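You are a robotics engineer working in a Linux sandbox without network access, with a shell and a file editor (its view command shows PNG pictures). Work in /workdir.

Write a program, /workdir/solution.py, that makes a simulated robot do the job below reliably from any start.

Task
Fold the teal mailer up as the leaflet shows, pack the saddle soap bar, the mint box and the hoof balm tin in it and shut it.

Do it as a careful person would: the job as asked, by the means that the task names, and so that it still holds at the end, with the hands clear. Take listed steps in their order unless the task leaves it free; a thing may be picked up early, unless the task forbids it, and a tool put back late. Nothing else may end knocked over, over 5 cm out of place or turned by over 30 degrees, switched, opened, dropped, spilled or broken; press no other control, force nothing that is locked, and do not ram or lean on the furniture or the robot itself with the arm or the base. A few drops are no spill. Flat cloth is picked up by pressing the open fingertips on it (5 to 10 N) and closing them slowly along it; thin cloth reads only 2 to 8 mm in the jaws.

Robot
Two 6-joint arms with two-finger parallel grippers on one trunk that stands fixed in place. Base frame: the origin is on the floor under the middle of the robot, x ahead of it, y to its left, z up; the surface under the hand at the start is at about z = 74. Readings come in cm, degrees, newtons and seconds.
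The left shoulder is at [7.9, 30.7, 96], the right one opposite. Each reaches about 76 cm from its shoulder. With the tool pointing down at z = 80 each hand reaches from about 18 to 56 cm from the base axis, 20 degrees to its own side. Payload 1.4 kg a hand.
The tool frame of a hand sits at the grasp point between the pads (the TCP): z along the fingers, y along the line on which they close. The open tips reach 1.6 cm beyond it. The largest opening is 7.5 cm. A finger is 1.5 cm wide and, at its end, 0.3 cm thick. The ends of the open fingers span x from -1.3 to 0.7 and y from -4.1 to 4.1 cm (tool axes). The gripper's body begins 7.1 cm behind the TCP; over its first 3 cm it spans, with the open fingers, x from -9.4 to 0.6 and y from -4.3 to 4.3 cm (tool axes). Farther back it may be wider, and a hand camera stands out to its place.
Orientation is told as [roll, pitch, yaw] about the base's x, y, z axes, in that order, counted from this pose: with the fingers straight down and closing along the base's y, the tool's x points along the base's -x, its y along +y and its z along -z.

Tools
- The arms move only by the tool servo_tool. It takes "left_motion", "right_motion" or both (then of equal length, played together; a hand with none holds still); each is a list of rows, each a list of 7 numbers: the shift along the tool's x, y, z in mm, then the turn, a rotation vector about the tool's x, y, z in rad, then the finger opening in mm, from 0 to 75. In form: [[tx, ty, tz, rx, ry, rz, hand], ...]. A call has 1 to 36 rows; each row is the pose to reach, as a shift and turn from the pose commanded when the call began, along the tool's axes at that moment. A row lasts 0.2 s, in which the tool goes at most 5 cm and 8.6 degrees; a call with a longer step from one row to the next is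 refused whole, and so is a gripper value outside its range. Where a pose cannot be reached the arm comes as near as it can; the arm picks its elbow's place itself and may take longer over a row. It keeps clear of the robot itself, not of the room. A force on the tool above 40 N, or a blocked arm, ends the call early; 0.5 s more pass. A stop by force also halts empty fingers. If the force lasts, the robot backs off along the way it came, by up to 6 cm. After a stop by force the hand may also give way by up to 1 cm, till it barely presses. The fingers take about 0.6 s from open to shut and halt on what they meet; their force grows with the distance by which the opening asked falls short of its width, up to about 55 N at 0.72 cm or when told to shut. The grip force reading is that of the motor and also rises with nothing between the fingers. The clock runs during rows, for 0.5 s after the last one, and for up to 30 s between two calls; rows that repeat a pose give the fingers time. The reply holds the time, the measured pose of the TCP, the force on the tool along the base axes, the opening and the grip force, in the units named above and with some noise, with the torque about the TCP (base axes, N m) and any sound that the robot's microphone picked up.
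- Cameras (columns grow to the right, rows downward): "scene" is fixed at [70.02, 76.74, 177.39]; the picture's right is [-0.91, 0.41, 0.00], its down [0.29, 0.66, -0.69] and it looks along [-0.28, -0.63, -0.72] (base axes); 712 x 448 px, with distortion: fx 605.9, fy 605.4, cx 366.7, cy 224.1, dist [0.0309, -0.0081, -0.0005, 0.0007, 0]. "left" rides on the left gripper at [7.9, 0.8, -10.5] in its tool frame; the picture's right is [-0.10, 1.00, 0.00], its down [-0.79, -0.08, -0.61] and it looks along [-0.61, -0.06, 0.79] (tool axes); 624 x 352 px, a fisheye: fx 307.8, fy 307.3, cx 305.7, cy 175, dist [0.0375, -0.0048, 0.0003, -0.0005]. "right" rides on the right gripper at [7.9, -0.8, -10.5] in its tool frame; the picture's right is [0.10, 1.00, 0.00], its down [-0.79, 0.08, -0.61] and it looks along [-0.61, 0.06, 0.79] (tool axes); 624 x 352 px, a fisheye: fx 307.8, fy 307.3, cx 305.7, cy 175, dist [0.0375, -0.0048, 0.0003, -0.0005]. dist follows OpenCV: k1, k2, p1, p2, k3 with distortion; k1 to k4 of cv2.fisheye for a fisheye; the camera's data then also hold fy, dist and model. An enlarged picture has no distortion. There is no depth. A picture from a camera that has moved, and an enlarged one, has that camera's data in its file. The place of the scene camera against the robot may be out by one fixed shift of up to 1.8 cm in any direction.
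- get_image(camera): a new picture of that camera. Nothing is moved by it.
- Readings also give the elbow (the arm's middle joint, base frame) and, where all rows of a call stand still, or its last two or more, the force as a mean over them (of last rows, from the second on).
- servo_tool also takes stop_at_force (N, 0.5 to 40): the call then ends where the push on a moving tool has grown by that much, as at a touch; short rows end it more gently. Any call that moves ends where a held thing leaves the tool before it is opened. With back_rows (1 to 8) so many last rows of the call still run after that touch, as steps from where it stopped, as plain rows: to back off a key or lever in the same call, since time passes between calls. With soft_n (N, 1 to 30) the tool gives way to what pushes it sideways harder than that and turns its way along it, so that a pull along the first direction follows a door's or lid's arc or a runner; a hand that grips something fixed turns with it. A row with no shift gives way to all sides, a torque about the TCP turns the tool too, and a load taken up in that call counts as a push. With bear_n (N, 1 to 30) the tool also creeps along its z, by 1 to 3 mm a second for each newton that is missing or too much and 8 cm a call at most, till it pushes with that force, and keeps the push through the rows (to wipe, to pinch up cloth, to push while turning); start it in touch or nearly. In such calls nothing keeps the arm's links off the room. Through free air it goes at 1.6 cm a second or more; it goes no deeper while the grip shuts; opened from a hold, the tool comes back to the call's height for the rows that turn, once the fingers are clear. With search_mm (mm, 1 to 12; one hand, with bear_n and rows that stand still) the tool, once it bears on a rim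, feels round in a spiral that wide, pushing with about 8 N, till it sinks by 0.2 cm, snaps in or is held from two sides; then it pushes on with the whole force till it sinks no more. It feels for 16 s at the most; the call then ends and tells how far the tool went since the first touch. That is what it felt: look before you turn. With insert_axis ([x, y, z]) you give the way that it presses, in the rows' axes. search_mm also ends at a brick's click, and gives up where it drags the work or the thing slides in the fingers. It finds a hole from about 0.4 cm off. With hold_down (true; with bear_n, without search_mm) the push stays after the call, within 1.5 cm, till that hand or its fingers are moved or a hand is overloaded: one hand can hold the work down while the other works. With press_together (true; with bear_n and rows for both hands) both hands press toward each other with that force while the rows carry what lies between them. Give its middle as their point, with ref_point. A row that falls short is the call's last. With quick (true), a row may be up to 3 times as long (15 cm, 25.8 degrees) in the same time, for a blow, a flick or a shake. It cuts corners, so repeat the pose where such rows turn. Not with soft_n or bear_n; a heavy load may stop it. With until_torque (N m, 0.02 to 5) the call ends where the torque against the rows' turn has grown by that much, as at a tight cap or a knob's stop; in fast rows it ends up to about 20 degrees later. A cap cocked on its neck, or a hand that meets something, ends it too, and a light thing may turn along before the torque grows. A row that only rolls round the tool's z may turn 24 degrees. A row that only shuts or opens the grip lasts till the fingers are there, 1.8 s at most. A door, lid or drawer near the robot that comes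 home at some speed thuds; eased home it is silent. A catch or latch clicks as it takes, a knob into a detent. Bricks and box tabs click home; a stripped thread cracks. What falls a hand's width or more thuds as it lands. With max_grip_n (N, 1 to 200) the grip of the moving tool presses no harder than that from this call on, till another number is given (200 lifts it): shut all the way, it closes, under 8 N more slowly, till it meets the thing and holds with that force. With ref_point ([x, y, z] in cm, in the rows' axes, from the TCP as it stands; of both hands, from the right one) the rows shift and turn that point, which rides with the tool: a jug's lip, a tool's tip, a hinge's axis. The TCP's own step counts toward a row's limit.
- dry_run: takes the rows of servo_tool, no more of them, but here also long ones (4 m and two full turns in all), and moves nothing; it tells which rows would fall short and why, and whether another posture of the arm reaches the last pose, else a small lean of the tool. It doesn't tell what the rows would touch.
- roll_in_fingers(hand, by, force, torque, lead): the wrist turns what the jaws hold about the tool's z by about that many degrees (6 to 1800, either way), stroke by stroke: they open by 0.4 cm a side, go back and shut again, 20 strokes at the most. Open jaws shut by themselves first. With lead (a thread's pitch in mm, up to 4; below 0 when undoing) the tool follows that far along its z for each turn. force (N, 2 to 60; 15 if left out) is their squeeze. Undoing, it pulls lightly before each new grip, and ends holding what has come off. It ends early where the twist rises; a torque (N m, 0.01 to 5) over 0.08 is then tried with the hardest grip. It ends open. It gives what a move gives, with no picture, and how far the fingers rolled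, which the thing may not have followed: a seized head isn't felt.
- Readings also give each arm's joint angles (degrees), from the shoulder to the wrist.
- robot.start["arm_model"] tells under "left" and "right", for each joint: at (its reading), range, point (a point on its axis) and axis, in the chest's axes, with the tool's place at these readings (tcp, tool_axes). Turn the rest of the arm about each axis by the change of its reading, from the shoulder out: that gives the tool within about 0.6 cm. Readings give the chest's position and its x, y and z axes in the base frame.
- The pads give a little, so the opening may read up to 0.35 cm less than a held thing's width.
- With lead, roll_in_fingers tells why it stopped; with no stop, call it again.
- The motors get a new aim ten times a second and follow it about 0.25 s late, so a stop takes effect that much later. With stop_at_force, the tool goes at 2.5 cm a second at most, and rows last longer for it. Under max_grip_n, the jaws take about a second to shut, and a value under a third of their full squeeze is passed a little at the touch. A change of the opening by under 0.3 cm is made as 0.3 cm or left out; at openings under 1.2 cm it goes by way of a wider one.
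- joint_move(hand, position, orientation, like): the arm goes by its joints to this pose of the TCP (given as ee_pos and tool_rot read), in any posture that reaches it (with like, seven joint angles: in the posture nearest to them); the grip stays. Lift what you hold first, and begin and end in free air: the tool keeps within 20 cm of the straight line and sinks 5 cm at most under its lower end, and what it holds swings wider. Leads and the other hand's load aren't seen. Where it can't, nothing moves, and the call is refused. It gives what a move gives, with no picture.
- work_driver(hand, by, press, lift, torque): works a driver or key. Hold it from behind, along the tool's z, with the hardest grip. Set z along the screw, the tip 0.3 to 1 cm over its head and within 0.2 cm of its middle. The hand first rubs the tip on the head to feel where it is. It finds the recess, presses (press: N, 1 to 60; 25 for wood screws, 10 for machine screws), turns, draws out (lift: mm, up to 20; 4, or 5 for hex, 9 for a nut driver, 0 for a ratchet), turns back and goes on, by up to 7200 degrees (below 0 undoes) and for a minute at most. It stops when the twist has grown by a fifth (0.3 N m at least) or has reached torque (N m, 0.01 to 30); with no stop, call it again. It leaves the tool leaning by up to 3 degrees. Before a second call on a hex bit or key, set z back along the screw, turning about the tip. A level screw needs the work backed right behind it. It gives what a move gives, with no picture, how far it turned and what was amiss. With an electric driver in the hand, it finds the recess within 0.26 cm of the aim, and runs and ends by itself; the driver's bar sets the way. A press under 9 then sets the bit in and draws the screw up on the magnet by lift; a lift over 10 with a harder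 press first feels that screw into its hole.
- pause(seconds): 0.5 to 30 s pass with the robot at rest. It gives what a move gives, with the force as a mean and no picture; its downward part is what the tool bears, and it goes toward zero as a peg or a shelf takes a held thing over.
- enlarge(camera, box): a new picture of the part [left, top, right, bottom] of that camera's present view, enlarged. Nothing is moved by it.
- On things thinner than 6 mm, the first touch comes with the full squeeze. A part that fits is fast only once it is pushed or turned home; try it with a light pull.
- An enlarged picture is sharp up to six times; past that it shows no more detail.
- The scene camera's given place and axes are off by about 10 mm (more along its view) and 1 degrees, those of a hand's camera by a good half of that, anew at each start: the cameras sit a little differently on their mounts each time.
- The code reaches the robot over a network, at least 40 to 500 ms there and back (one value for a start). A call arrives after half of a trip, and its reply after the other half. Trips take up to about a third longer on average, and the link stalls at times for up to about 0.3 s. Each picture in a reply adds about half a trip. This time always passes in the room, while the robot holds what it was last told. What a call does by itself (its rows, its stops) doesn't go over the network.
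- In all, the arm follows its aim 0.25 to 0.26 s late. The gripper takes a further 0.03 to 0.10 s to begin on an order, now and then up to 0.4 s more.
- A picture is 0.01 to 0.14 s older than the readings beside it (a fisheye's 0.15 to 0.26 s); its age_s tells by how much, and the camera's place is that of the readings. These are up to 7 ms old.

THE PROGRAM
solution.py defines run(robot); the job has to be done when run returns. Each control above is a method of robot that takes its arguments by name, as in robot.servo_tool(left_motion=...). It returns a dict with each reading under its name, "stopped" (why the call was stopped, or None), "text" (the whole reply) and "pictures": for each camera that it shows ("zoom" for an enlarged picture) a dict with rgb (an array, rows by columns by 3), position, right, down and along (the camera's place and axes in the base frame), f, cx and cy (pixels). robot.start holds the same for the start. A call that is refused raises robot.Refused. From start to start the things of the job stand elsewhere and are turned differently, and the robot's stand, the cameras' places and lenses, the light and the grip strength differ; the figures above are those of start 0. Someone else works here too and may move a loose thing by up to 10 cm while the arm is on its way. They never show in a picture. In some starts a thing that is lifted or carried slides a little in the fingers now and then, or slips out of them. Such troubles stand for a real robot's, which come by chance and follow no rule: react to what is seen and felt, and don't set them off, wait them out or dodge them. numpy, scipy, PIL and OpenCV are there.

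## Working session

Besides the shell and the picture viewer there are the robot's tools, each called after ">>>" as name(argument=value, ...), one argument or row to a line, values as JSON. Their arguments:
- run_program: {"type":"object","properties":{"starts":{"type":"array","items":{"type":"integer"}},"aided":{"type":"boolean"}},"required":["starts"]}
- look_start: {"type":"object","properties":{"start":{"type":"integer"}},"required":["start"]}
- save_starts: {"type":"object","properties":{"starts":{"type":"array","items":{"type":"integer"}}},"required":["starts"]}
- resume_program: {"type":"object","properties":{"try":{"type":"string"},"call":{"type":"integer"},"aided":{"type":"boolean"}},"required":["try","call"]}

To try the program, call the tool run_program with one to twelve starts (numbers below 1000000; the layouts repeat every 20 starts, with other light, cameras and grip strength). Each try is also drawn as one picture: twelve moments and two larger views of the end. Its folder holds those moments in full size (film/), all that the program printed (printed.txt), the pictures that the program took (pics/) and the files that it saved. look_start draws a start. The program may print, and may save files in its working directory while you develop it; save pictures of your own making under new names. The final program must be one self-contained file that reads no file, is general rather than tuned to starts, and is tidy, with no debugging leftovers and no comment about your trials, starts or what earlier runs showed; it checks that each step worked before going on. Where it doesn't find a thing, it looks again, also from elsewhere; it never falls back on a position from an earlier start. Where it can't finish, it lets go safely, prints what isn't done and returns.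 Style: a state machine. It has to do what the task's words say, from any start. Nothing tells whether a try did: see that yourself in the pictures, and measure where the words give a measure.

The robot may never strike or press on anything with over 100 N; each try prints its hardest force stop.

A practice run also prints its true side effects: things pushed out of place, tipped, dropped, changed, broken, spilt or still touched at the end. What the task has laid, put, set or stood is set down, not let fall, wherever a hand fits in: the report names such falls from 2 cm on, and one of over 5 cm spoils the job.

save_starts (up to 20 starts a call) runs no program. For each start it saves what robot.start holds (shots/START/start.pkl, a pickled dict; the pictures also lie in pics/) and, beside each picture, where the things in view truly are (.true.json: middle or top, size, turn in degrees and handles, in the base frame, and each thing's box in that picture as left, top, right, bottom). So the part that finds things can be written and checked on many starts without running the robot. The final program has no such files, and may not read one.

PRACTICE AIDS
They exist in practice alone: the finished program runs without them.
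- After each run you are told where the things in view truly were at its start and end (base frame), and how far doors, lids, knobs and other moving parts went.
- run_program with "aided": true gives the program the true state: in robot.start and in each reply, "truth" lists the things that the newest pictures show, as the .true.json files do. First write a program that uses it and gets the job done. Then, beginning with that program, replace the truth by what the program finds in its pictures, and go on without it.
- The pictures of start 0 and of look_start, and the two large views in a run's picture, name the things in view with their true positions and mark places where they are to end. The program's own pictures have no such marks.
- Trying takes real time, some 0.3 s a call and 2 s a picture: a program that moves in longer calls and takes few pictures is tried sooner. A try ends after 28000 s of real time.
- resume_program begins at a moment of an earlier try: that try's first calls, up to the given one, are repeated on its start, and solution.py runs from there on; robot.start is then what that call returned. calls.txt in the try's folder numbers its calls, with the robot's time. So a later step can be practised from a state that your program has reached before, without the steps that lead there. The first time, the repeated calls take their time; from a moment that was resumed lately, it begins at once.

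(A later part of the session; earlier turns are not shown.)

```bash
cd /workdir; cat src/f_job.py
```

```text
# ---------------------------------------------------------------- the job

LOOK = Pose(vec(14, -4, 17), tool(55, (-28, 18)), 7.5)
ASIDE = Pose(vec(25, -4, 16), tool(35, (-20, 10)), 7.5)
SURVEY = [Pose(vec(*tip), tool(yaw, lean), 7.5) for tip, yaw, lean in (
    ((22, -9, 22), 0, (0, 0)), ((30, -4, 21), -65, (8, 8)), ((24, 3, 20), -10, (0, 14)),
    ((17, -5, 21), 70, (-8, 0)), ((15, -6, 15), 30, (-25, 0)))]
CLOSE_VIEWS = [Pose(vec(*tip), tool(yaw, lean), 7.5) for tip, yaw, lean in (
    ((16, 0, 7), 20, (10, 0)), ((8, -9, 8), 0, (0, 28)), ((3, -2, 8), -45, (0, 5)), ((6, 5, 10), 0, (0, 22)),
    ((5, 0, 8), 0, (-30, 0)), ((6, -5, 9), 45, (-18, 18)), ((8, 0, 8), 80, (-40, 0)), ((10, 3, 10), 60, (0, 0)))]

# Outlines on one side of the mailer: what has to lie on the table, and what the card and the hands take up
# in front of the leaflet.
FOOTING = [(10, -6), (10, 6), (2, -9.5)]
FLAT_OUTLINE = [(0, 28), (7, 27.6), (14, 19.5), (19, 14)]
LEAD_OUTLINE = [(25, 21), (32, 18), (35, 13)]
WORK_OUTLINE = [(0, 20), (12, 21), (25, 21), (35, 17), (41, 3)]

# Boxes (middle X, Y, half width, half depth) that the card sweeps, or in which the fingers pass low over the table.
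BLANK_ZONES = [(0, 0, 22.6, 5.4), (0, 4.8, 13.7, 16.3), (0, 24, 7.8, 3.2)]
SHOVEL_ZONE = (18, 14.5, 5.5, 7.5)
WORK_ZONES = [(0, 0.5, 31, 6.5), (0, 15, 14.5, 28.5)]

SHUT = {'lid': 90, 'tuck': 90, 'left wing': 90, 'right wing': 90}
TRIES, MORE_TRIES = 4, {'shift': 12, 'look': 12, 'wing': 7}
LEAST_AGREEMENT = 0.55


def outline(mailer, points, sides=(-1, 1)):
    return mailer.world([(side * x, y, 0) for side in sides for x, y in points])


class Plan:
    """The place for the first creases, which need the most room, the place for all the rest,
    and the hand that leads the first creases."""

    def __init__(self, ground):
        self.ground = ground
        grid = [SQUARE.but({'x': x, 'y': y, 'yaw': yaw})
                for x in np.arange(29.5, 42) for y in np.arange(-8, 9, 2) for yaw in (-95, -90, -85)]
        self.first, self.lead = min(((mailer, hand) for hand in ('right', 'left') for mailer in grid), key=self.flat_cost)
        self.work = min(grid, key=lambda mailer: self.cost(mailer, outline(mailer, WORK_OUTLINE), 1.2))

    def cost(self, mailer, reach, x_spread):
        lack = (np.maximum(-on_map(self.ground.room, reach), 0).max()
                + np.maximum(0.5 - on_map(self.ground.table, outline(mailer, FOOTING)), 0).max())
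        return (4 * lack + ((mailer['x'] - SQUARE['x']) / x_spread) ** 2
                + (mailer['y'] / 5) ** 2 + ((mailer['yaw'] + 90) / 4) ** 2)

    def flat_cost(self, choice):
        mailer, hand = choice
        reach = np.vstack([outline(mailer, FLAT_OUTLINE), outline(mailer, LEAD_OUTLINE, [SIDE[hand]])])
        return self.cost(mailer, reach, 6)

    def clearance(self, points, blank):
        """How far points lie from where the card and the fingers have yet to pass; blank is the mailer while flat."""
        zones = [(self.work, zone) for zone in WORK_ZONES]
        if blank:
            zones.append((self.first, vec(SIDE[self.lead], 1, 1, 1) * SHOVEL_ZONE))
            zones += [(blank.toward(self.first, part), zone) for part in (0.25, 0.5, 0.75, 1) for zone in BLANK_ZONES]
        beyond = np.array([np.abs(mailer.local(points)[..., :2] - zone[:2]) - zone[2:] for mailer, zone in zones])
        return (np.linalg.norm(np.maximum(beyond, 0), axis=-1) + np.minimum(beyond.max(-1), 0)).min(0)

    def parking_place(self, item, spot, others, blank, farthest):
        """The nearest place for this thing that is out of the way, handy and clear of the others."""
        hand, points = hand_for(spot.centre), MAP_POINTS.reshape(-1, 3)
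        reach = np.linalg.norm((points - arm_base(SIDE[hand]))[:, :2], axis=1)
        handy = (reach > 28) & (reach < farthest) & (SIDE[hand] * points[:, 1] < -10) & (points[:, 0] > 26)
        points, reach = points[handy], reach[handy]
        covered = footprint(item, points, bearing(hand, points))
        clear, inside = self.clearance(covered, blank).min(-1), on_map(self.ground.table, covered).min(-1)
        lacks = [(2 - clear) / 2, 5 * (1.2 - clear), (4 - inside) / 4, 5 * (0.5 - inside), 32 - reach, 30 - points[:, 0]]
        for other, (centre, heading, _) in others.items():
            apart = beside_item(other, vec(*centre[:2], heading)[None], covered.reshape(1, -1, 3)[..., :2])
            apart = apart.reshape(len(points), -1).min(-1)
            lacks += [(4 - apart) / 2, 10 * (2.2 - apart)]
        cost = 10 * np.maximum(lacks, 0).sum(0) + np.linalg.norm(points - spot.centre, axis=1) + np.abs(reach - 40) / 2
        return points[cost.argmin()]


class Job(Moves):
    """A state machine: after each step it looks, and the next state follows from what it then finds undone."""

    def __init__(self, robot):
        super().__init__(Rig(robot), None)
        self.carrier = Carrier(self.rig)
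        self.sessions, self.calibrated, self.lost = [], False, False
        self.ground = self.plan = self.lead = self.tin_hand = None
        self.spots, self.packed, self.locked = {}, set(), set()
        self.tries = Counter()

    def run(self):
        while state := self.next_state():
            self.tries[state] += 1
            if self.tries[state] > MORE_TRIES.get(state[0], TRIES):
                print('Not done:', ' '.join(state).replace('_', ' '), 'and what follows it.')
                return
            self.attempt(state)

    def attempt(self, state):
        try:
            getattr(self, state[0])(*state[1:])
        except (Setback, self.rig.robot.Refused) as setback:
            print(' '.join(state), '-', setback)
            self.recover()

    def next_state(self):
        mailer = self.mailer
        if mailer is None:
            return ('survey',)
        if self.lost:
            return ('look',)
        ears = {hand: min(mailer[f'{hand} front ear'], mailer[f'{hand} back ear']) for hand in HANDS}
        begun, flat = max(ears.values()) > 40, self.flat()
        if len(self.packed) == len(ITEMS) and self.opening() < 60:
            return None if self.opening() < 4 else ('press',) if self.opening() < 31 else ('close',)
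        for item in ITEMS:
            if not self.locked and self.tries['park', item.name] < TRIES and self.in_the_way(item):
                return 'park', item.name
        if not mailer.near(self.plan.first if flat else self.plan.work, 2.2, 4.5):
            return ('shift',)
        if not self.calibrated:
            return ('calibrate',)
        if flat:
            return ('crease',)
        for wall in ('back', 'front'):
            if not begun and mailer[wall] < 80 - 4 * self.tries[wall + '_wall',]:
                return (wall + '_wall',)
        for hand in (OTHER[self.lead], self.lead):
            if ears[hand] < 78 and mailer[f'{hand} outer'] < 70 and self.curl(hand) < HALF_ROLLED:
                return 'ears', hand
        for hand in (self.lead, OTHER[self.lead]):
            if not self.rolled(hand):
                return 'side', hand
            if hand not in self.locked and self.tries['lock', hand] < 3:
                return 'lock', hand
        for item in ITEMS:
            if item.name not in self.packed:
                return 'pack', item.name
        if mailer['tuck'] < 71 - 3 * self.tries['tuck',] and min(mailer[f'{hand} wing'] for hand in HANDS) < 40:
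            return ('tuck',)
        for hand in HANDS:
            if mailer[f'{hand} wing'] < 87 - self.tries['wing', hand] / 3:
                return 'wing', hand
        for hand in HANDS:
            if mailer[f'{hand} wing'] > 95 + 1.5 * self.tries['square_wing', hand]:
                return 'square_wing', hand
        return ('close',)

    def rolled(self, hand):
        return self.mailer[f'{hand} outer'] > 80 and self.curl(hand) > 165

    def flat(self):
        """The mailer, as long as its front and back creases are not broken."""
        if min(self.mailer['back'] - 22, self.mailer['front'] - 7) < 0:
            return self.mailer

    def in_the_way(self, item):
        spot = self.spots.get(item)
        return not spot or self.plan.clearance(footprint(item, spot.centre, spot.heading), self.flat()).min() < 0.5

    def at_work_place(self):
        return self.mailer.near(self.plan.work, 5, 20)

    # ------------------------------------------------------------ looking

    def others(self, item):
        return {other: spot for other, spot in self.spots.items() if other != item}

    def around(self, item=None):
        return Surroundings(self.rig.hands, self.mailer, self.others(item), self.ground)

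    def both(self, pose, mailer=None, **options):
        goals = {hand: self.placed(hand, pose, mailer or self.stand()) for hand in HANDS}
        self.rig.move({hand: self.around().route(hand, goal) if self.ground else self.rig.hands[hand].sweep(goal)
                       for hand, goal in goals.items()}, speed=3.5, turn=7, **options)

    def stand(self):
        """The frame for looking and waiting: the mailer's, as far as that is safe for the hands."""
        return SQUARE.but({'x': np.clip(self.mailer['x'], 34, 41), 'y': np.clip(self.mailer['y'], -8, 8)})

    def look(self, expected=None):
        """Finds the mailer anew, starting from the creases' expected angles; if need be, from elsewhere too."""
        self.mailer, self.lost, views = self.mailer.but(expected or {}), True, []
        for pose in (LOOK, SURVEY[0], SURVEY[3]):
            self.both(pose, rest=5)
            views += [self.rig.view(hand) for hand in HANDS]
            mailer, agreement = self.measure(views, self.mailer)
            if agreement < LEAST_AGREEMENT:
                mailer, agreement = self.measure(views, search_near(views, self.mailer))
            if agreement >= LEAST_AGREEMENT:
                self.mailer, self.lost = mailer, False
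                return
        raise Setback('the mailer is not to be made out')

    def measure(self, views, expected):
        fixed = [name for hand in self.locked for name in side_creases(hand)]
        return estimate(views, expected, [name for name in CREASES if name not in fixed])

    def check_in_place(self, hand):
        """Makes sure, with this hand's camera, that the mailer still stands where it was last seen."""
        mailer, agreement = self.measure([self.rig.view(hand)], self.mailer)
        if agreement < LEAST_AGREEMENT - 0.2 or not mailer.near(self.mailer, 1.8, 8):
            raise Setback('the mailer has moved')

    def in_box(self, points):
        return np.all(np.abs(self.mailer.local(points)[..., :2]) < (8, 4.6), -1)

    def find(self, item, views, boxed=False):
        if boxed:
            return find_item(item, views, self.in_box, CARD)
        return find_item(item, views, lambda points: on_map(self.ground.table, points) > 0)

    def fit_arms(self, blank, views):
        """Adds these views of the flat blank to the arms' calibration; gives the blank's true place."""
        sessions = self.sessions + [(blank, [view for view in views if fit_camera(view, blank) > 50])]
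        for _ in range(2):
            if min(sum(view.hand == hand for view in sessions[-1][1]) for hand in HANDS) < 2:
                raise Setback('too few pictures show the blank')
            blanks, misfits = calibrate(self.rig.hands, sessions)
            good = iter(misfits < 3)
            sessions = [(blank, [view for view in views if next(good)]) for blank, (_, views) in zip(blanks, sessions)]
            if misfits.max() < 3:
                break
        self.sessions = sessions
        self.rig.wait()
        for view in views:
            arm = self.rig.hands[view.hand]
            view.eye, view.axes = arm.camera(view.q + arm.deviation(view.q, view.lead))
        for arm in self.rig.hands.values():
            arm.recalibrated(self.rig.reply)
        return blanks[-1]

    def survey(self):
        views = []
        for pose in SURVEY:
            self.both(pose, SQUARE, rest=5)
            views += [self.rig.view(hand) for hand in HANDS]
        blank = search_blank(views)
        if blank is None:
            raise Setback('no flat mailer is in sight')
        self.mailer = self.fit_arms(blank, views)
        self.ground = Ground(views, self.mailer)
        self.plan = Plan(self.ground)
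        self.lead = self.plan.lead
        self.spots = {item: spot for item in ITEMS if (spot := self.find(item, views))}

    def calibrate(self):
        views, stand = [], self.stand().but({'x': max(self.mailer['x'], 36)})
        self.both(ASIDE)
        for hand, arm in self.rig.hands.items():
            for pose in [self.placed(hand, pose, stand) for pose in CLOSE_VIEWS] + [self.placed(hand, LOOK, self.stand())]:
                if arm.ease(pose) > 0:
                    self.rig.move({hand: [pose]}, speed=3, turn=6, rest=5)
                    views.append(self.rig.view(hand))
            self.go(hand, ASIDE, speed=3.5)
        self.mailer = self.fit_arms(self.mailer, views)
        self.calibrated = True
        self.look()

    def recover(self):
        """Lets go and backs out the way that the fingers came; the mailer has then to be found anew."""
        self.lost = self.mailer is not None
        for _ in range(3):
            try:
                return self.back_out()
            except (Setback, self.rig.robot.Refused) as setback:
                print('backing out -', setback)

    def back_out(self):
        rig, paths = self.rig, {}
        if rig.adrift:
            rig.regain()
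        if rig.laden:
            self.carrier.put_aside(rig.laden)
        for hand, arm in rig.hands.items():
            held = rig.at(hand).gap
            free = Pose(arm.pose.tip, arm.pose.R, min(held + 2, 7.5) if held > 0.1 else 0)
            away = [free._replace(tip=free.tip - back * free.R[:, 2] + rise * EZ) for back, rise in ((8, 1), (5, 1), (0, 5))]
            low = free.tip[2] < TABLE + 18
            paths[hand] = [free._replace(gap=arm.pose.gap), free, free, max(away, key=lambda pose: min(arm.ease(pose), 0)) if low else free]
        rig.move(paths, speed=1.5)

    # ------------------------------------------------------------ folding

    def shift(self, goal=None):
        mailer, goal = self.mailer, goal or (self.plan.first if self.flat() else self.plan.work)
        if mailer['front'] > 60:
            hand = max((self.lead, OTHER[self.lead]), key=lambda hand: min(12, self.rig.hands[hand].ease(
                *(self.placed(hand, self.astride_front(4, away), place) for place in (mailer, goal) for away in (0, 9)))))
            self.rig.move({OTHER[hand]: [self.placed(OTHER[hand], ASIDE, self.stand())]})
            self.drag_by_wall(hand, goal)
        else:
            self.drag(goal, [(12.5, 0), (19, 0)] + ([(11, 8), (10.5, 17)] if mailer['back'] < 12 else []))
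        self.look()

    def crease(self):
        """Breaks the front and the back crease, from under the lid."""
        lead, other = self.lead, OTHER[self.lead]
        cramped = np.clip((34.5 - self.mailer['x']) / 5, 0, 1)
        self.go(lead, Pose(vec(20, 10, 12), tool(10, (-15, 12)), 3.5))
        self.hold(other, 7, 15.5, 21, 3 + 12 * sind(self.mailer['back']), (-33, 8), 0.2)
        if self.mailer[f'{lead} wing'] < 8:
            self.scoop_wing(lead)
        self.slide_under_lid(lead)
        if self.where(lead)[0] > 7.8:
            raise Setback('the finger did not get under the lid')
        self.let_go(other, 3)
        self.hold(other, 2, -7.4, 22, 2.5, (-30 + 12 * cramped, -12 * cramped))
        self.tip_base(lead)
        self.let_go(other, 4)
        self.hold(other, 6.5, 0.3, 23, 3, (-35, 10 - 5 * cramped))
        self.raise_back_wall(lead)
        self.let_go(other, 8)
        self.go(lead, Pose(vec(21, 8, 12), tool(20, (-45, 10)), 7.5))
        self.look({'front': 18, 'back': 42, f'{lead} wing': 14})

    def back_wall(self):
        lead, other = self.lead, OTHER[self.lead]
        self.go(lead, Pose(vec(23, 5, 14), tool(50, (-48, 5)), 7.5))
        self.hold(other, 5.5, -1.5, 22, 4, (-38, 12))
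        self.bend_back_wall(lead, 11 + 4 * self.tries['back_wall',])
        self.let_go(other, 8)
        self.look({'back': 87, 'lid': -38, 'left back ear': -34, 'right back ear': -34})

    def front_wall(self):
        lead, other = self.lead, OTHER[self.lead]
        self.go(lead, Pose(vec(17, -10, 10), tool(85, (-38, 8))))
        self.hold(other, 5.5, 1.8, 22, 5)
        self.bend_front_wall(lead, 8 + 4 * self.tries['front_wall',])
        self.let_go(other, 10)
        self.look({'front': 87, 'left front ear': -14, 'right front ear': -14})

    def ears(self, hand):
        other, due = OTHER[hand], [wall for wall in ('front', 'back') if self.mailer[f'{hand} {wall} ear'] < 78]
        self.go(hand, Pose(vec(22, -2, 11), tool(10, (-48, 0))))
        self.clasp(other)
        self.mailer = self.mailer.but({'front': 90})
        for wall in due:
            self.fold_ear(hand, wall)
        self.go(hand, Pose(vec(22, 0, 12), tool(30, (-40, 0))))
        self.unclasp(other)
        self.look({'front': 84, 'back': min(self.mailer['back'], 72), **{f'{hand} {wall} ear': 93 for wall in due}})

    def side(self, hand):
        other, clicks = OTHER[hand], self.rig.clicks
        self.go(hand, Pose(vec(22, -1, 11), tool(10, (-48, 10))))
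        self.clasp(other)
        if self.mailer['back'] < 84:
            self.right_back_wall(hand)
        self.roll_side(hand)
        self.unclasp(other)
        self.go(other, Pose(vec(22, -3, 14), tool(0, (-25, 15)), 5))
        self.lock_side(hand)
        self.tries['lock', hand] = 0
        if self.rig.clicks > clicks:
            self.locked.add(hand)
        self.unclasp(hand)
        self.look({'front': 88, 'back': 88, **{f'{hand} {part}': 90 for part in ('outer', 'top', 'inner', 'front ear', 'back ear')}})

    def lock(self, hand):
        clicks = self.rig.clicks
        self.go(OTHER[hand], ASIDE)
        if self.tries['lock', hand] > 1:
            self.seat_tab(hand)
        if self.rig.clicks == clicks:
            self.press_ridge(hand)
        if self.rig.clicks > clicks:
            self.locked.add(hand)
        self.look()

    def tuck(self):
        """One hand holds the lid upright while the other folds the tuck flap and the wing on its side."""
        holder = min(HANDS, key=lambda hand: (self.mailer[f'{hand} wing'] > 40, SIDE[hand] * (self.mailer['y'] + 1.5) < 0))
        other = OTHER[holder]
        self.go(holder, Pose(vec(24, 3, 15), tool(45, (-45, 0)), 7.5))
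        self.clasp(other, force=12, height=3, opening=4)
        self.clasp_lid(holder)
        self.unclasp(other)
        self.go(other, Pose(vec(12, 1, 24), tool(80, (-45, 12)), 4.5))
        self.fold_tuck(other, 117 + 7 * self.tries['tuck',])
        self.go(other, Pose(vec(16, 1, 21), tool(50, (-55, 10))))
        if self.mailer[f'{other} wing'] < 84:
            self.go(other, Pose(vec(20, 7, 16), tool(10, (-65, 10))))
            self.fold_wing(other, 156, 0.7)
        self.stand_lid(holder)
        self.unclasp(holder)
        self.look({'lid': -4, 'tuck': 74, f'{other} wing': 92})

    def wing(self, hand):
        other = OTHER[hand]
        self.go(hand, Pose(vec(24, 7, 15), tool(30, (-60, 10))))
        self.clasp(other, force=14, height=3, opening=4)
        lean, unbent = -self.mailer['lid'], self.mailer[f'{hand} wing'] < 40
        self.fold_wing(hand, 170, np.interp(lean, (6, 18), (2.8, 2.0)), 5.2 * sind(max(lean - 6, 0)) * unbent)
        self.unclasp(other)
        self.look({f'{hand} wing': 88})

    def square_wing(self, hand):
        self.go(OTHER[hand], ASIDE)
        self.ease_wing(hand)
        self.look({f'{hand} wing': 89})

    def over_lid(self):
        """Brings the nearer hand over the lid and the other one aside."""
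        hand = 'right' if self.mailer['y'] < 1.5 else 'left'
        self.go(OTHER[hand], ASIDE)
        self.go(hand, Pose(vec(14, 0, 23), tool(70, (-40, 10)), 6))
        return hand

    def close(self):
        hand = self.over_lid()
        self.take_lid(hand)
        self.lower_lid(hand)
        self.press_lid(hand, 12)
        self.look(SHUT)

    def press(self):
        hand = self.over_lid()
        self.go(hand, self.pressing_lid(self.opening() + 25, 0))
        self.go(hand, self.pressing_lid(self.opening(), 2), speed=0.8)
        self.press_lid(hand, 12 + 3 * self.tries['press',])
        self.look(SHUT)

    # ------------------------------------------------------------ packing

    def locate(self, item, hand=None):
        """Looks for a thing with this hand's camera, and then from one place after another till it is seen well."""
        self.spots.pop(item, None)
        spot, views = hand and self.find(item, [self.rig.view(hand)]), []
        for pose in SURVEY[:4]:
            if spot and spot.fit > 0.6:
                break
            self.both(pose, SQUARE, rest=5)
            views += [self.rig.view(hand) for hand in HANDS]
            spot = self.find(item, views) or spot
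        if not spot:
            raise Setback(f'the {item.name} is not in sight')
        self.spots[item] = spot
        return spot

    def look_closely(self, item, grasp, tolerance):
        """Whether the hand's camera finds the thing where the grasp expects it (None: nowhere); and the grasp set right."""
        found = self.find(item, [self.rig.view(grasp.hand)])
        if not found:
            return None, grasp
        shift, self.spots[item] = found.centre - self.spots[item].centre, found
        turn = wrap(found.heading - grasp.heading, 180) if item.length > item.width else 0
        return bool(np.linalg.norm(shift) < tolerance and abs(turn) < 12), grasp._replace(heading=grasp.heading + turn)

    def pick(self, item, leans=LEANS):
        """Finds the thing and takes it once a close look agrees. If no grip fits, the mailer's lid is first
        drawn from over it, or else it is slid within reach."""
        misses = 0
        self.both(ASIDE)
        for _ in range(7):
            spot, around = self.spots.get(item) or self.locate(item), self.around(item)
            grasp, (x, y, _) = around.grasp(item, spot, leans), self.mailer.local(spot.centre)
            if grasp is None and self.mailer['front'] > 60 and self.at_work_place() and abs(x) < 19 and 3 < y < 28:
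                self.shift(self.mailer.but({'y': self.mailer['y'] + np.copysign(np.clip(22 - abs(x), 8, 16), x)}))
                self.both(ASIDE)
                continue
            if grasp is None:
                self.locate(item, self.carrier.fetch(item, spot, around.slide(item, spot, leans), around))
                continue
            self.carrier.hover(grasp, spot, around)
            agreed, grasp = self.look_closely(item, grasp, 2.0)
            if agreed is None and misses < 2:
                misses += 1
                self.locate(item)
            elif agreed is not False:       # from low down the sheen may hide its colour; the grip will tell
                self.carrier.reach_round(grasp, self.spots[item])
                agreed, grasp = self.look_closely(item, grasp, 1.2)
                if agreed is not False:
                    spot = self.spots.pop(item)
                    self.carrier.take(item, grasp, spot)
                    return grasp, spot
                self.carrier.back_off(grasp.hand)
        raise Setback(f'the {item.name} could not be taken')

    def park(self, name):
        item = next(item for item in ITEMS if item.name == name)
        if item not in self.spots:
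            self.locate(item)
        if self.in_the_way(item):
            self.set_aside(item, *self.pick(item))

    def set_aside(self, item, grasp, spot):
        goal = self.plan.parking_place(item, spot, self.others(item), self.flat(), 49 + min(grasp.lean, 15) / 3)
        grasp = grasp._replace(heading=bearing(grasp.hand, goal))
        self.carrier.carry(item, grasp, goal, self.around())
        self.carrier.set_down(item, grasp, goal)
        self.locate(item, grasp.hand)
        self.both(ASIDE)

    def pack(self, name):
        """The boxes go in side by side against the back wall, and the tin beside them, on the side that it comes from."""
        item = next(item for item in ITEMS if item.name == name)
        tin = item.length == item.width
        if not self.tin_hand:
            self.tin_hand = hand_for((self.spots.get(ITEMS[-1]) or self.locate(ITEMS[-1])).centre)
        side = SIDE[self.tin_hand]
        if self.tries['pack', name] > 1 and self.check_packed(item, self.tin_hand):
            return
        if tin:
            self.make_room(self.tin_hand)
        grasp, spot = self.pick(item, LEANS[:2] if tin else LEANS)
        if not self.at_work_place():
            return self.set_aside(item, grasp, spot)
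        hand, mailer = grasp.hand, self.mailer
        grasp = grasp._replace(heading=mailer['yaw'] + 90 + 90 * side * tin)
        slot, beside = mailer.world(side * item.slot * EX), mailer.world(vec(19 * SIDE[hand], -1, 0))
        self.carrier.carry(item, grasp, beside, self.around())
        self.check_in_place(OTHER[hand])
        self.rig.move({hand: [over(place, grasp, HEIGHT + 1.8, 0) for place in (beside, slot)]}, rest=4)
        self.carrier.set_down(item, grasp, slot, CARD, mailer.R @ (-0.8 * side * EX if tin else 1.1 * EY))
        self.check_packed(item, hand)

    def check_packed(self, item, hand):
        """Looks into the box from above, and then at the mailer."""
        self.go(OTHER[hand], ASIDE)
        self.go(hand, Pose(vec(2, -1.5, 15), tool(0, (0, 8)), 7.5), rest=4)
        view = self.rig.view(hand)
        self.look()
        if self.find(item, [view], True):
            self.packed.add(item.name)
        return item.name in self.packed

    def make_room(self, hand):
        """Opens the fingers between the side wall and the boxes, which slides these together and away from it."""
        def pose(z, inner, outer):
            return Pose(vec((inner + outer) / 2, 1.1, z), tool(0, (0, 15)), outer - inner)

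        self.go(OTHER[hand], ASIDE)
        self.go(hand, pose(10, 4.9, 6.1))
        self.go(hand, pose(1, 4.9, 6.1), speed=1.5, rest=1)
        self.go(hand, pose(1, 2.2, 7), speed=0.3, rest=2)
        self.go(hand, pose(1, 3, 6.6), pose(11, 3, 6.6), speed=1.5)


def run(robot):
    Job(robot).run()
```

```bash
cd /workdir; python3 dev/sum.py 122_start56 | cut -c1-230 | head -70; cat dev/sum.py; cat dev/lg.sh; cat dev/w.py; cat dev/o.py
```

```text
122_start56
 0 survey: cal8/10[ 0.12 -0.49 -1.28] s(51,23) m(42,36) b(40,-33) places M(29.5,0.0,-90)  M(36.5,-4.0,-90)  right | 16 park tin: b(40,-32) b(47,-34) | 30 shift: M(29.2,1.7,-97) | 40 shift: M(29.7,0.4,-92) | 48 calibrate: cal18/18[
 91 crease: front20 back36 rw11 | 120 shift: M(35.7,-3.4,-91) | 130 back_wall: back86 lid-39 | 147 front_wall: front88 back87
 160 ears left: back78 | 180 ears right: back66 rfe42 rbe81 | 200 ears right: back67 rbe80 | 215 side right: M(36.8,-3.2,-92) front88 back82 ro53 rt25 ri80 ERR rfe-11 rbe-8 | 243 side right: M(36.2,-3.0,-95) front88 back83 ro52 rt
"""sum.py RUN [-v]: compact logs of a run"""
import sys,glob,re
KEY={'crease':'front back lw rw','back_wall':'back lid','front_wall':'front back','ears':'back lfe lbe rfe rbe','side':'front back','tuck':'lid tuck lw rw','wing':'lid tuck lw rw','close':'back lid tuck lw rw','press':'back lid tuck lw rw','pack':'lid','shift':'','calibrate':'','lock':'','square_wing':'lw rw'}
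for d in sorted(glob.glob(f'/workdir/runs/{sys.argv[1]}*')):
    out=[]; st=''
    for l in open(d+'/log.txt'):
        l=l.rstrip()
        if m:=re.match(r'(\d+) t(\d+) (\S+) ?(.*)',l): st=m[3]; out.append(f"\n {m[1]} {m[3]}{' '+m[4].split()[-1] if m[4] else ''}:" if st in('survey','crease','ears','pack','tuck') and not(st=='ears' and 'ears' in ''.join(out[-4:])) else f" | {m[1]} {m[3]}{' '+m[4].split()[-1] if m[4] else ''}:")
        elif m:=re.match(r'  saw a(\S+) (M\S+) ([^|]*)(?:\| \[(.*?)\] ?(.*))?',l):
            v=dict(p.split('=') for p in m[3].split()); keys=KEY.get(st,'').split()
            if st=='ears': keys=[k for k in keys if k=='back' or 0<int(v.get(k,0))<86]
            if st=='side': keys+=[h+p for h in 'lr' for p in 'oti' if h+p in v and v[h+p]!='90' and abs(int(v[h+p]))>9]
            err=[e for e in (m[5] or '').split() if not re.match(r'[lr][ti][+-](\d|1[0-2])$',e) and not re.match(r'\w+[+-][5-7]$',e)]
            pe=[float(x) for x in (m[4] or '0').split()]
            out.append(' '+' '.join(([m[2]] if st in('shift','calibrate','side','close') else [])+[f'{k}{v[k]}' for k in keys if k in v]+(['a'+m[1]] if float(m[1])<.7 else [])+(['ERR']+err if err else [])+([f'PERR{pe}'] if max(map(abs,pe[:2]))>.5 else [])))
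        elif m:=re.match(r'  find (\w+) (None|\[(.*?)\] (\S+) f(\S+))',l): out.append(f" {m[1][0]}"+('-' if m[2]=='None' else '('+','.join(f'{float(x):.0f}' if st!='pack' or abs(float(m[3].split()[0]))>9 else f'{float(x):.1f}' for x in m[3].split())+(f' f{m[5]}' if float(m[5])<.5 else '')+')'))
        elif 'heard: click' in l: out.append(' click')
        elif 'left the tool' in l and st in('side','close','lock'): pass
        elif m:=re.match(r'  cal (\d+) of (\d+).*off (.*)',l): out.append(f' cal{m[1]}/{m[2]}{m[3].replace("  "," ")}')
        elif l.startswith('   !'): out.append(' ['+re.sub(r"\['stopped.*|; the commanded.*",'',l[3:])[:110]+']')
        elif l.startswith('    '):
            if '-v' in sys.argv: out.append('\n'+l)
        else: out.append(' '+l.strip())
    print(d.split('/')[-1]+re.sub(r'( \w\([^)]*\))\1+',r'\1',''.join(out)))
#!/bin/bash
# lg.sh RUN_startN [from] [to]: compact log
awk -v a=${2:-0} -v b=${3:-9999} '/^[0-9]+ t[0-9]+ /{n=$1} n>=a && n<=b' /workdir/runs/$1/log.txt | sed "s/ \['.*//; s/ \[\".*//; s/[lr][fb]e=\(89\|9[01]\) //g; s/[lr][oti]=90 //g; s/front=\(89\|9[01]\) //; s/back=\(89\|9[01]\) //; s/ [lr]t+[6-9] [lr]i-[6-9]//g; s/  */ /g; s/; the commanded pose is now the measured one//" | cut -c1-${W:-200}
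import io
ZOOM=(); WATCH=('lid','tuck','left wing','right wing'); STOP=None; SNAP=False; TRACE=(); FIRST=None; COUNT=None; QUIET=()
def dumps(obj):
    class P(pickle.Pickler):
        def persistent_id(s,o):
            if isinstance(o,Spy): return 'robot'
            if isinstance(o,type) and globals().get(o.__name__) is o: return o.__name__
    f=io.BytesIO(); P(f).dump(obj); return f.getvalue()
def loads(b,robot=None):
    class U(pickle.Unpickler):
        def persistent_load(s,n): return robot if n=='robot' else globals()[n]
    return U(io.BytesIO(b)).load()
def pack_view(v): return dict(hand=v.hand,picture=dict(rgb=cv2.imencode('.png',v.rgb)[1],f=v.focal[0],fy=v.focal[1],cx=v.centre[0],cy=v.centre[1],dist=v.lens[:-1][::-1]),q=v.q,lead=v.lead,pose=(v.eye,v.axes))
def brief(m,seen=None): return f"M({m['x']:.1f},{m['y']:.1f},{m['yaw']:.0f}) "+' '.join(f"{abbr(k)}{'=' if seen is None or k in seen else '~'}{m[k]:.0f}" for k in NAMES[1:] if abs(m[k])>2.5)
class Dev(Job):
    off={k:0 for k in PLACE}; state=()
    @property
    def spy(s): return s.rig.robot
    def record(s,kind,views,**more):
        pickle.dump(dict(kind=kind,state=s.state,n=s.spy.n,views=[pack_view(v) for v in views],truth=s.spy.truth,seen=s.seen(views),off=s.off,mailer=s.mailer and s.mailer.values,**more),open(f'rec_{s.spy.n:03d}_{kind}.pkl','wb'))
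    def seen(s,views): return {n for v in views for n in getattr(v,'names',())}
    def aided(s): return 'teal mailer' in s.spy.truth
    def fit_arms(s,blank,views):
        s.record('cal',views,blank=blank.values,arms={h:(a.errors,a.seat) for h,a in s.rig.hands.items()}); m=super().fit_arms(blank,views)
        if s.aided(): t=s.spy.mailer(); s.off={k:m[k]-t[k] for k in PLACE}
        print('  cal',len(s.sessions[-1][1]),'of',len(views),brief(m),'off',np.array(list(s.off.values()))); return m
    def survey(s):
        super().survey(); print('  places',brief(s.plan.first),brief(s.plan.work),s.lead)
    lost=False
    def measure(s,views,expected):
        s.record('look',views); m,s.agreement=super().measure(views,expected); err=''
        if s.aided():
            t=s.spy.mailer(); seen={SHORT.get(n[12:]) for n in s.seen(views)}
            err=f"| {np.array([m[k]-t[k]-s.off[k] for k in PLACE])} "+' '.join(f'{abbr(k)}{m[k]-t[k]:+.0f}' for k in NAMES[1:] if k in seen and abs(m[k]-t[k])>5)
        print(f'  saw a{s.agreement:.2f}',brief(m),err); return m,s.agreement
    def find(s,item,views,boxed=False):
        s.record('find'+item.name[0],views,item=item.name,level=TABLE+CARD*boxed); t=s.spy.truth.get(item.name) if item.name in s.seen(views) else None
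        spot=super().find(item,views,boxed)
        print('  find',item.name.split()[-2],spot and f'{(s.mailer.local(spot.centre) if boxed else spot.centre)[:2]} {spot.heading:.0f} f{spot.fit:.2f}',*(('err',spot.centre[:2]-t['centre'][:2]) if t and spot else ())); return spot
    def attempt(s,state):
        if STOP and state[0] in STOP: print('stop before',state); raise SystemExit
        s.done=getattr(s,'done',0)+1
        if COUNT and s.done>COUNT: raise SystemExit
        s.state=state; print(f'{s.spy.n} t{s.spy.time:.0f}',*state); super().attempt(state)
        s.keep()
    def keep(s):
        for _,views in s.sessions:
            for v in views: [v.__dict__.pop(k,0) for k in list(v.__dict__) if getattr(v.__dict__[k],'size',0)>1000]
        s.rig.reply={k:v for k,v in s.rig.reply.items() if k not in('pictures','truth')}
        open(f'ck_{s.spy.n:03d}.pkl','wb').write(pickle.dumps(dict(n=s.spy.n,time=s.spy.time,job=dumps(s),truth=s.spy.truth,scene={k:v for k,v in s.spy.scene.items() if k!='rgb'})))
_view=Rig.view
def view(rig,hand,picture=None):
    v=_view(rig,hand,picture); v.names=list(getattr(rig.robot,'new',())); return v
Rig.view=view
_move=Rig.move
def move(rig,paths,**o):
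    f=sys._getframe(1); names=[]
    while f: names.append((f.f_code.co_name,f.f_lineno)); f=f.f_back
    names=[n for n in names if n[0] not in('go','move')]; hit=[n for n in names if n[0] in TRACE]
    try: _move(rig,paths,**o)
    finally:
        if hit:
            m=JOB.mailer; n=rig.robot.n
            for h in HANDS:
                p,w=rig.at(h),rig.hands[h].pose; k=vec(SIDE[h],1,1)
                if h in paths or np.abs(p.tip-w.tip).max()>.6: print(f"    {n} {names[0][0]} {h[0]}{'' if h in paths else '(idle)'} tip={(m.local(p.tip)*k).round(1)} e={((p.tip-w.tip)@m.R*k).round(1)} dR={(logrot(p.R@w.R.T)@m.R).round(0)} g={p.gap:.2f}")
            if SNAP and hit[0][0] not in QUIET:
                new={}
                if SNAP is True or 'z' in SNAP: zoom(rig.robot,m,*ZOOM); new.update(rig.robot.new)
                for h in HANDS:
                    if SNAP is not True and h[0] in SNAP: rig.robot.get_image(camera=h); new.update(rig.robot.new)
                t=new.get('teal mailer'); print('       ',t and f"M({t['centre'][0]},{t['centre'][1]},{t['centre'][2]},{t['yaw']:.0f})",' '.join(f"{abbr(SHORT[n[12:]])}={t['now']:.0f}" for n,t in new.items() if SHORT.get(n[12:]) in WATCH))
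Rig.move=move
def zoom(spy,m,at=(0,3,5),half=17):
    c=spy.scene; d=m.world(at)-c['position']; z=d@c['along']; u=c['cx']+c['f']*(d@c['right'])/z; v=c['cy']+c['f']*(d@c['down'])/z; r=half*c['f']/z
    spy.enlarge(camera='scene',box=[int(b) for b in (max(0,u-r*1.5),max(0,v-r),min(712,u+r*1.5),min(448,v+r))])
def begin(robot):
    if not CHECKPOINTS: return Dev(Spy(robot))
    D=[pickle.loads(zlib.decompress(base64.b64decode(c))) for c in CHECKPOINTS]; J=[(d,loads(d['job'],Spy(robot,d['n']))) for d in D]
    d,job=min(J,key=lambda j:abs(j[1].rig.reply['time']-robot.start['time'])); spy=job.rig.robot; spy.scene=d['scene']
    if spy.truth or 'truth' in robot.start: spy.truth=d['truth']
    job.spots={next((i for i in ITEMS if i.name==k),k):v for k,v in job.spots.items()}; job.done=0; job.tries.clear(); return job
@logged
def run(robot):
    global JOB
    JOB=job=begin(robot)
    try:
        if FIRST: FIRST(job)
        job.run(); print(f'end {job.spy.n} t{job.spy.time:.0f}')
    except SystemExit: pass
TRACE=('take_lid',); SNAP='z'; ZOOM=((0,4,11),11); WATCH=('lid','tuck')
```

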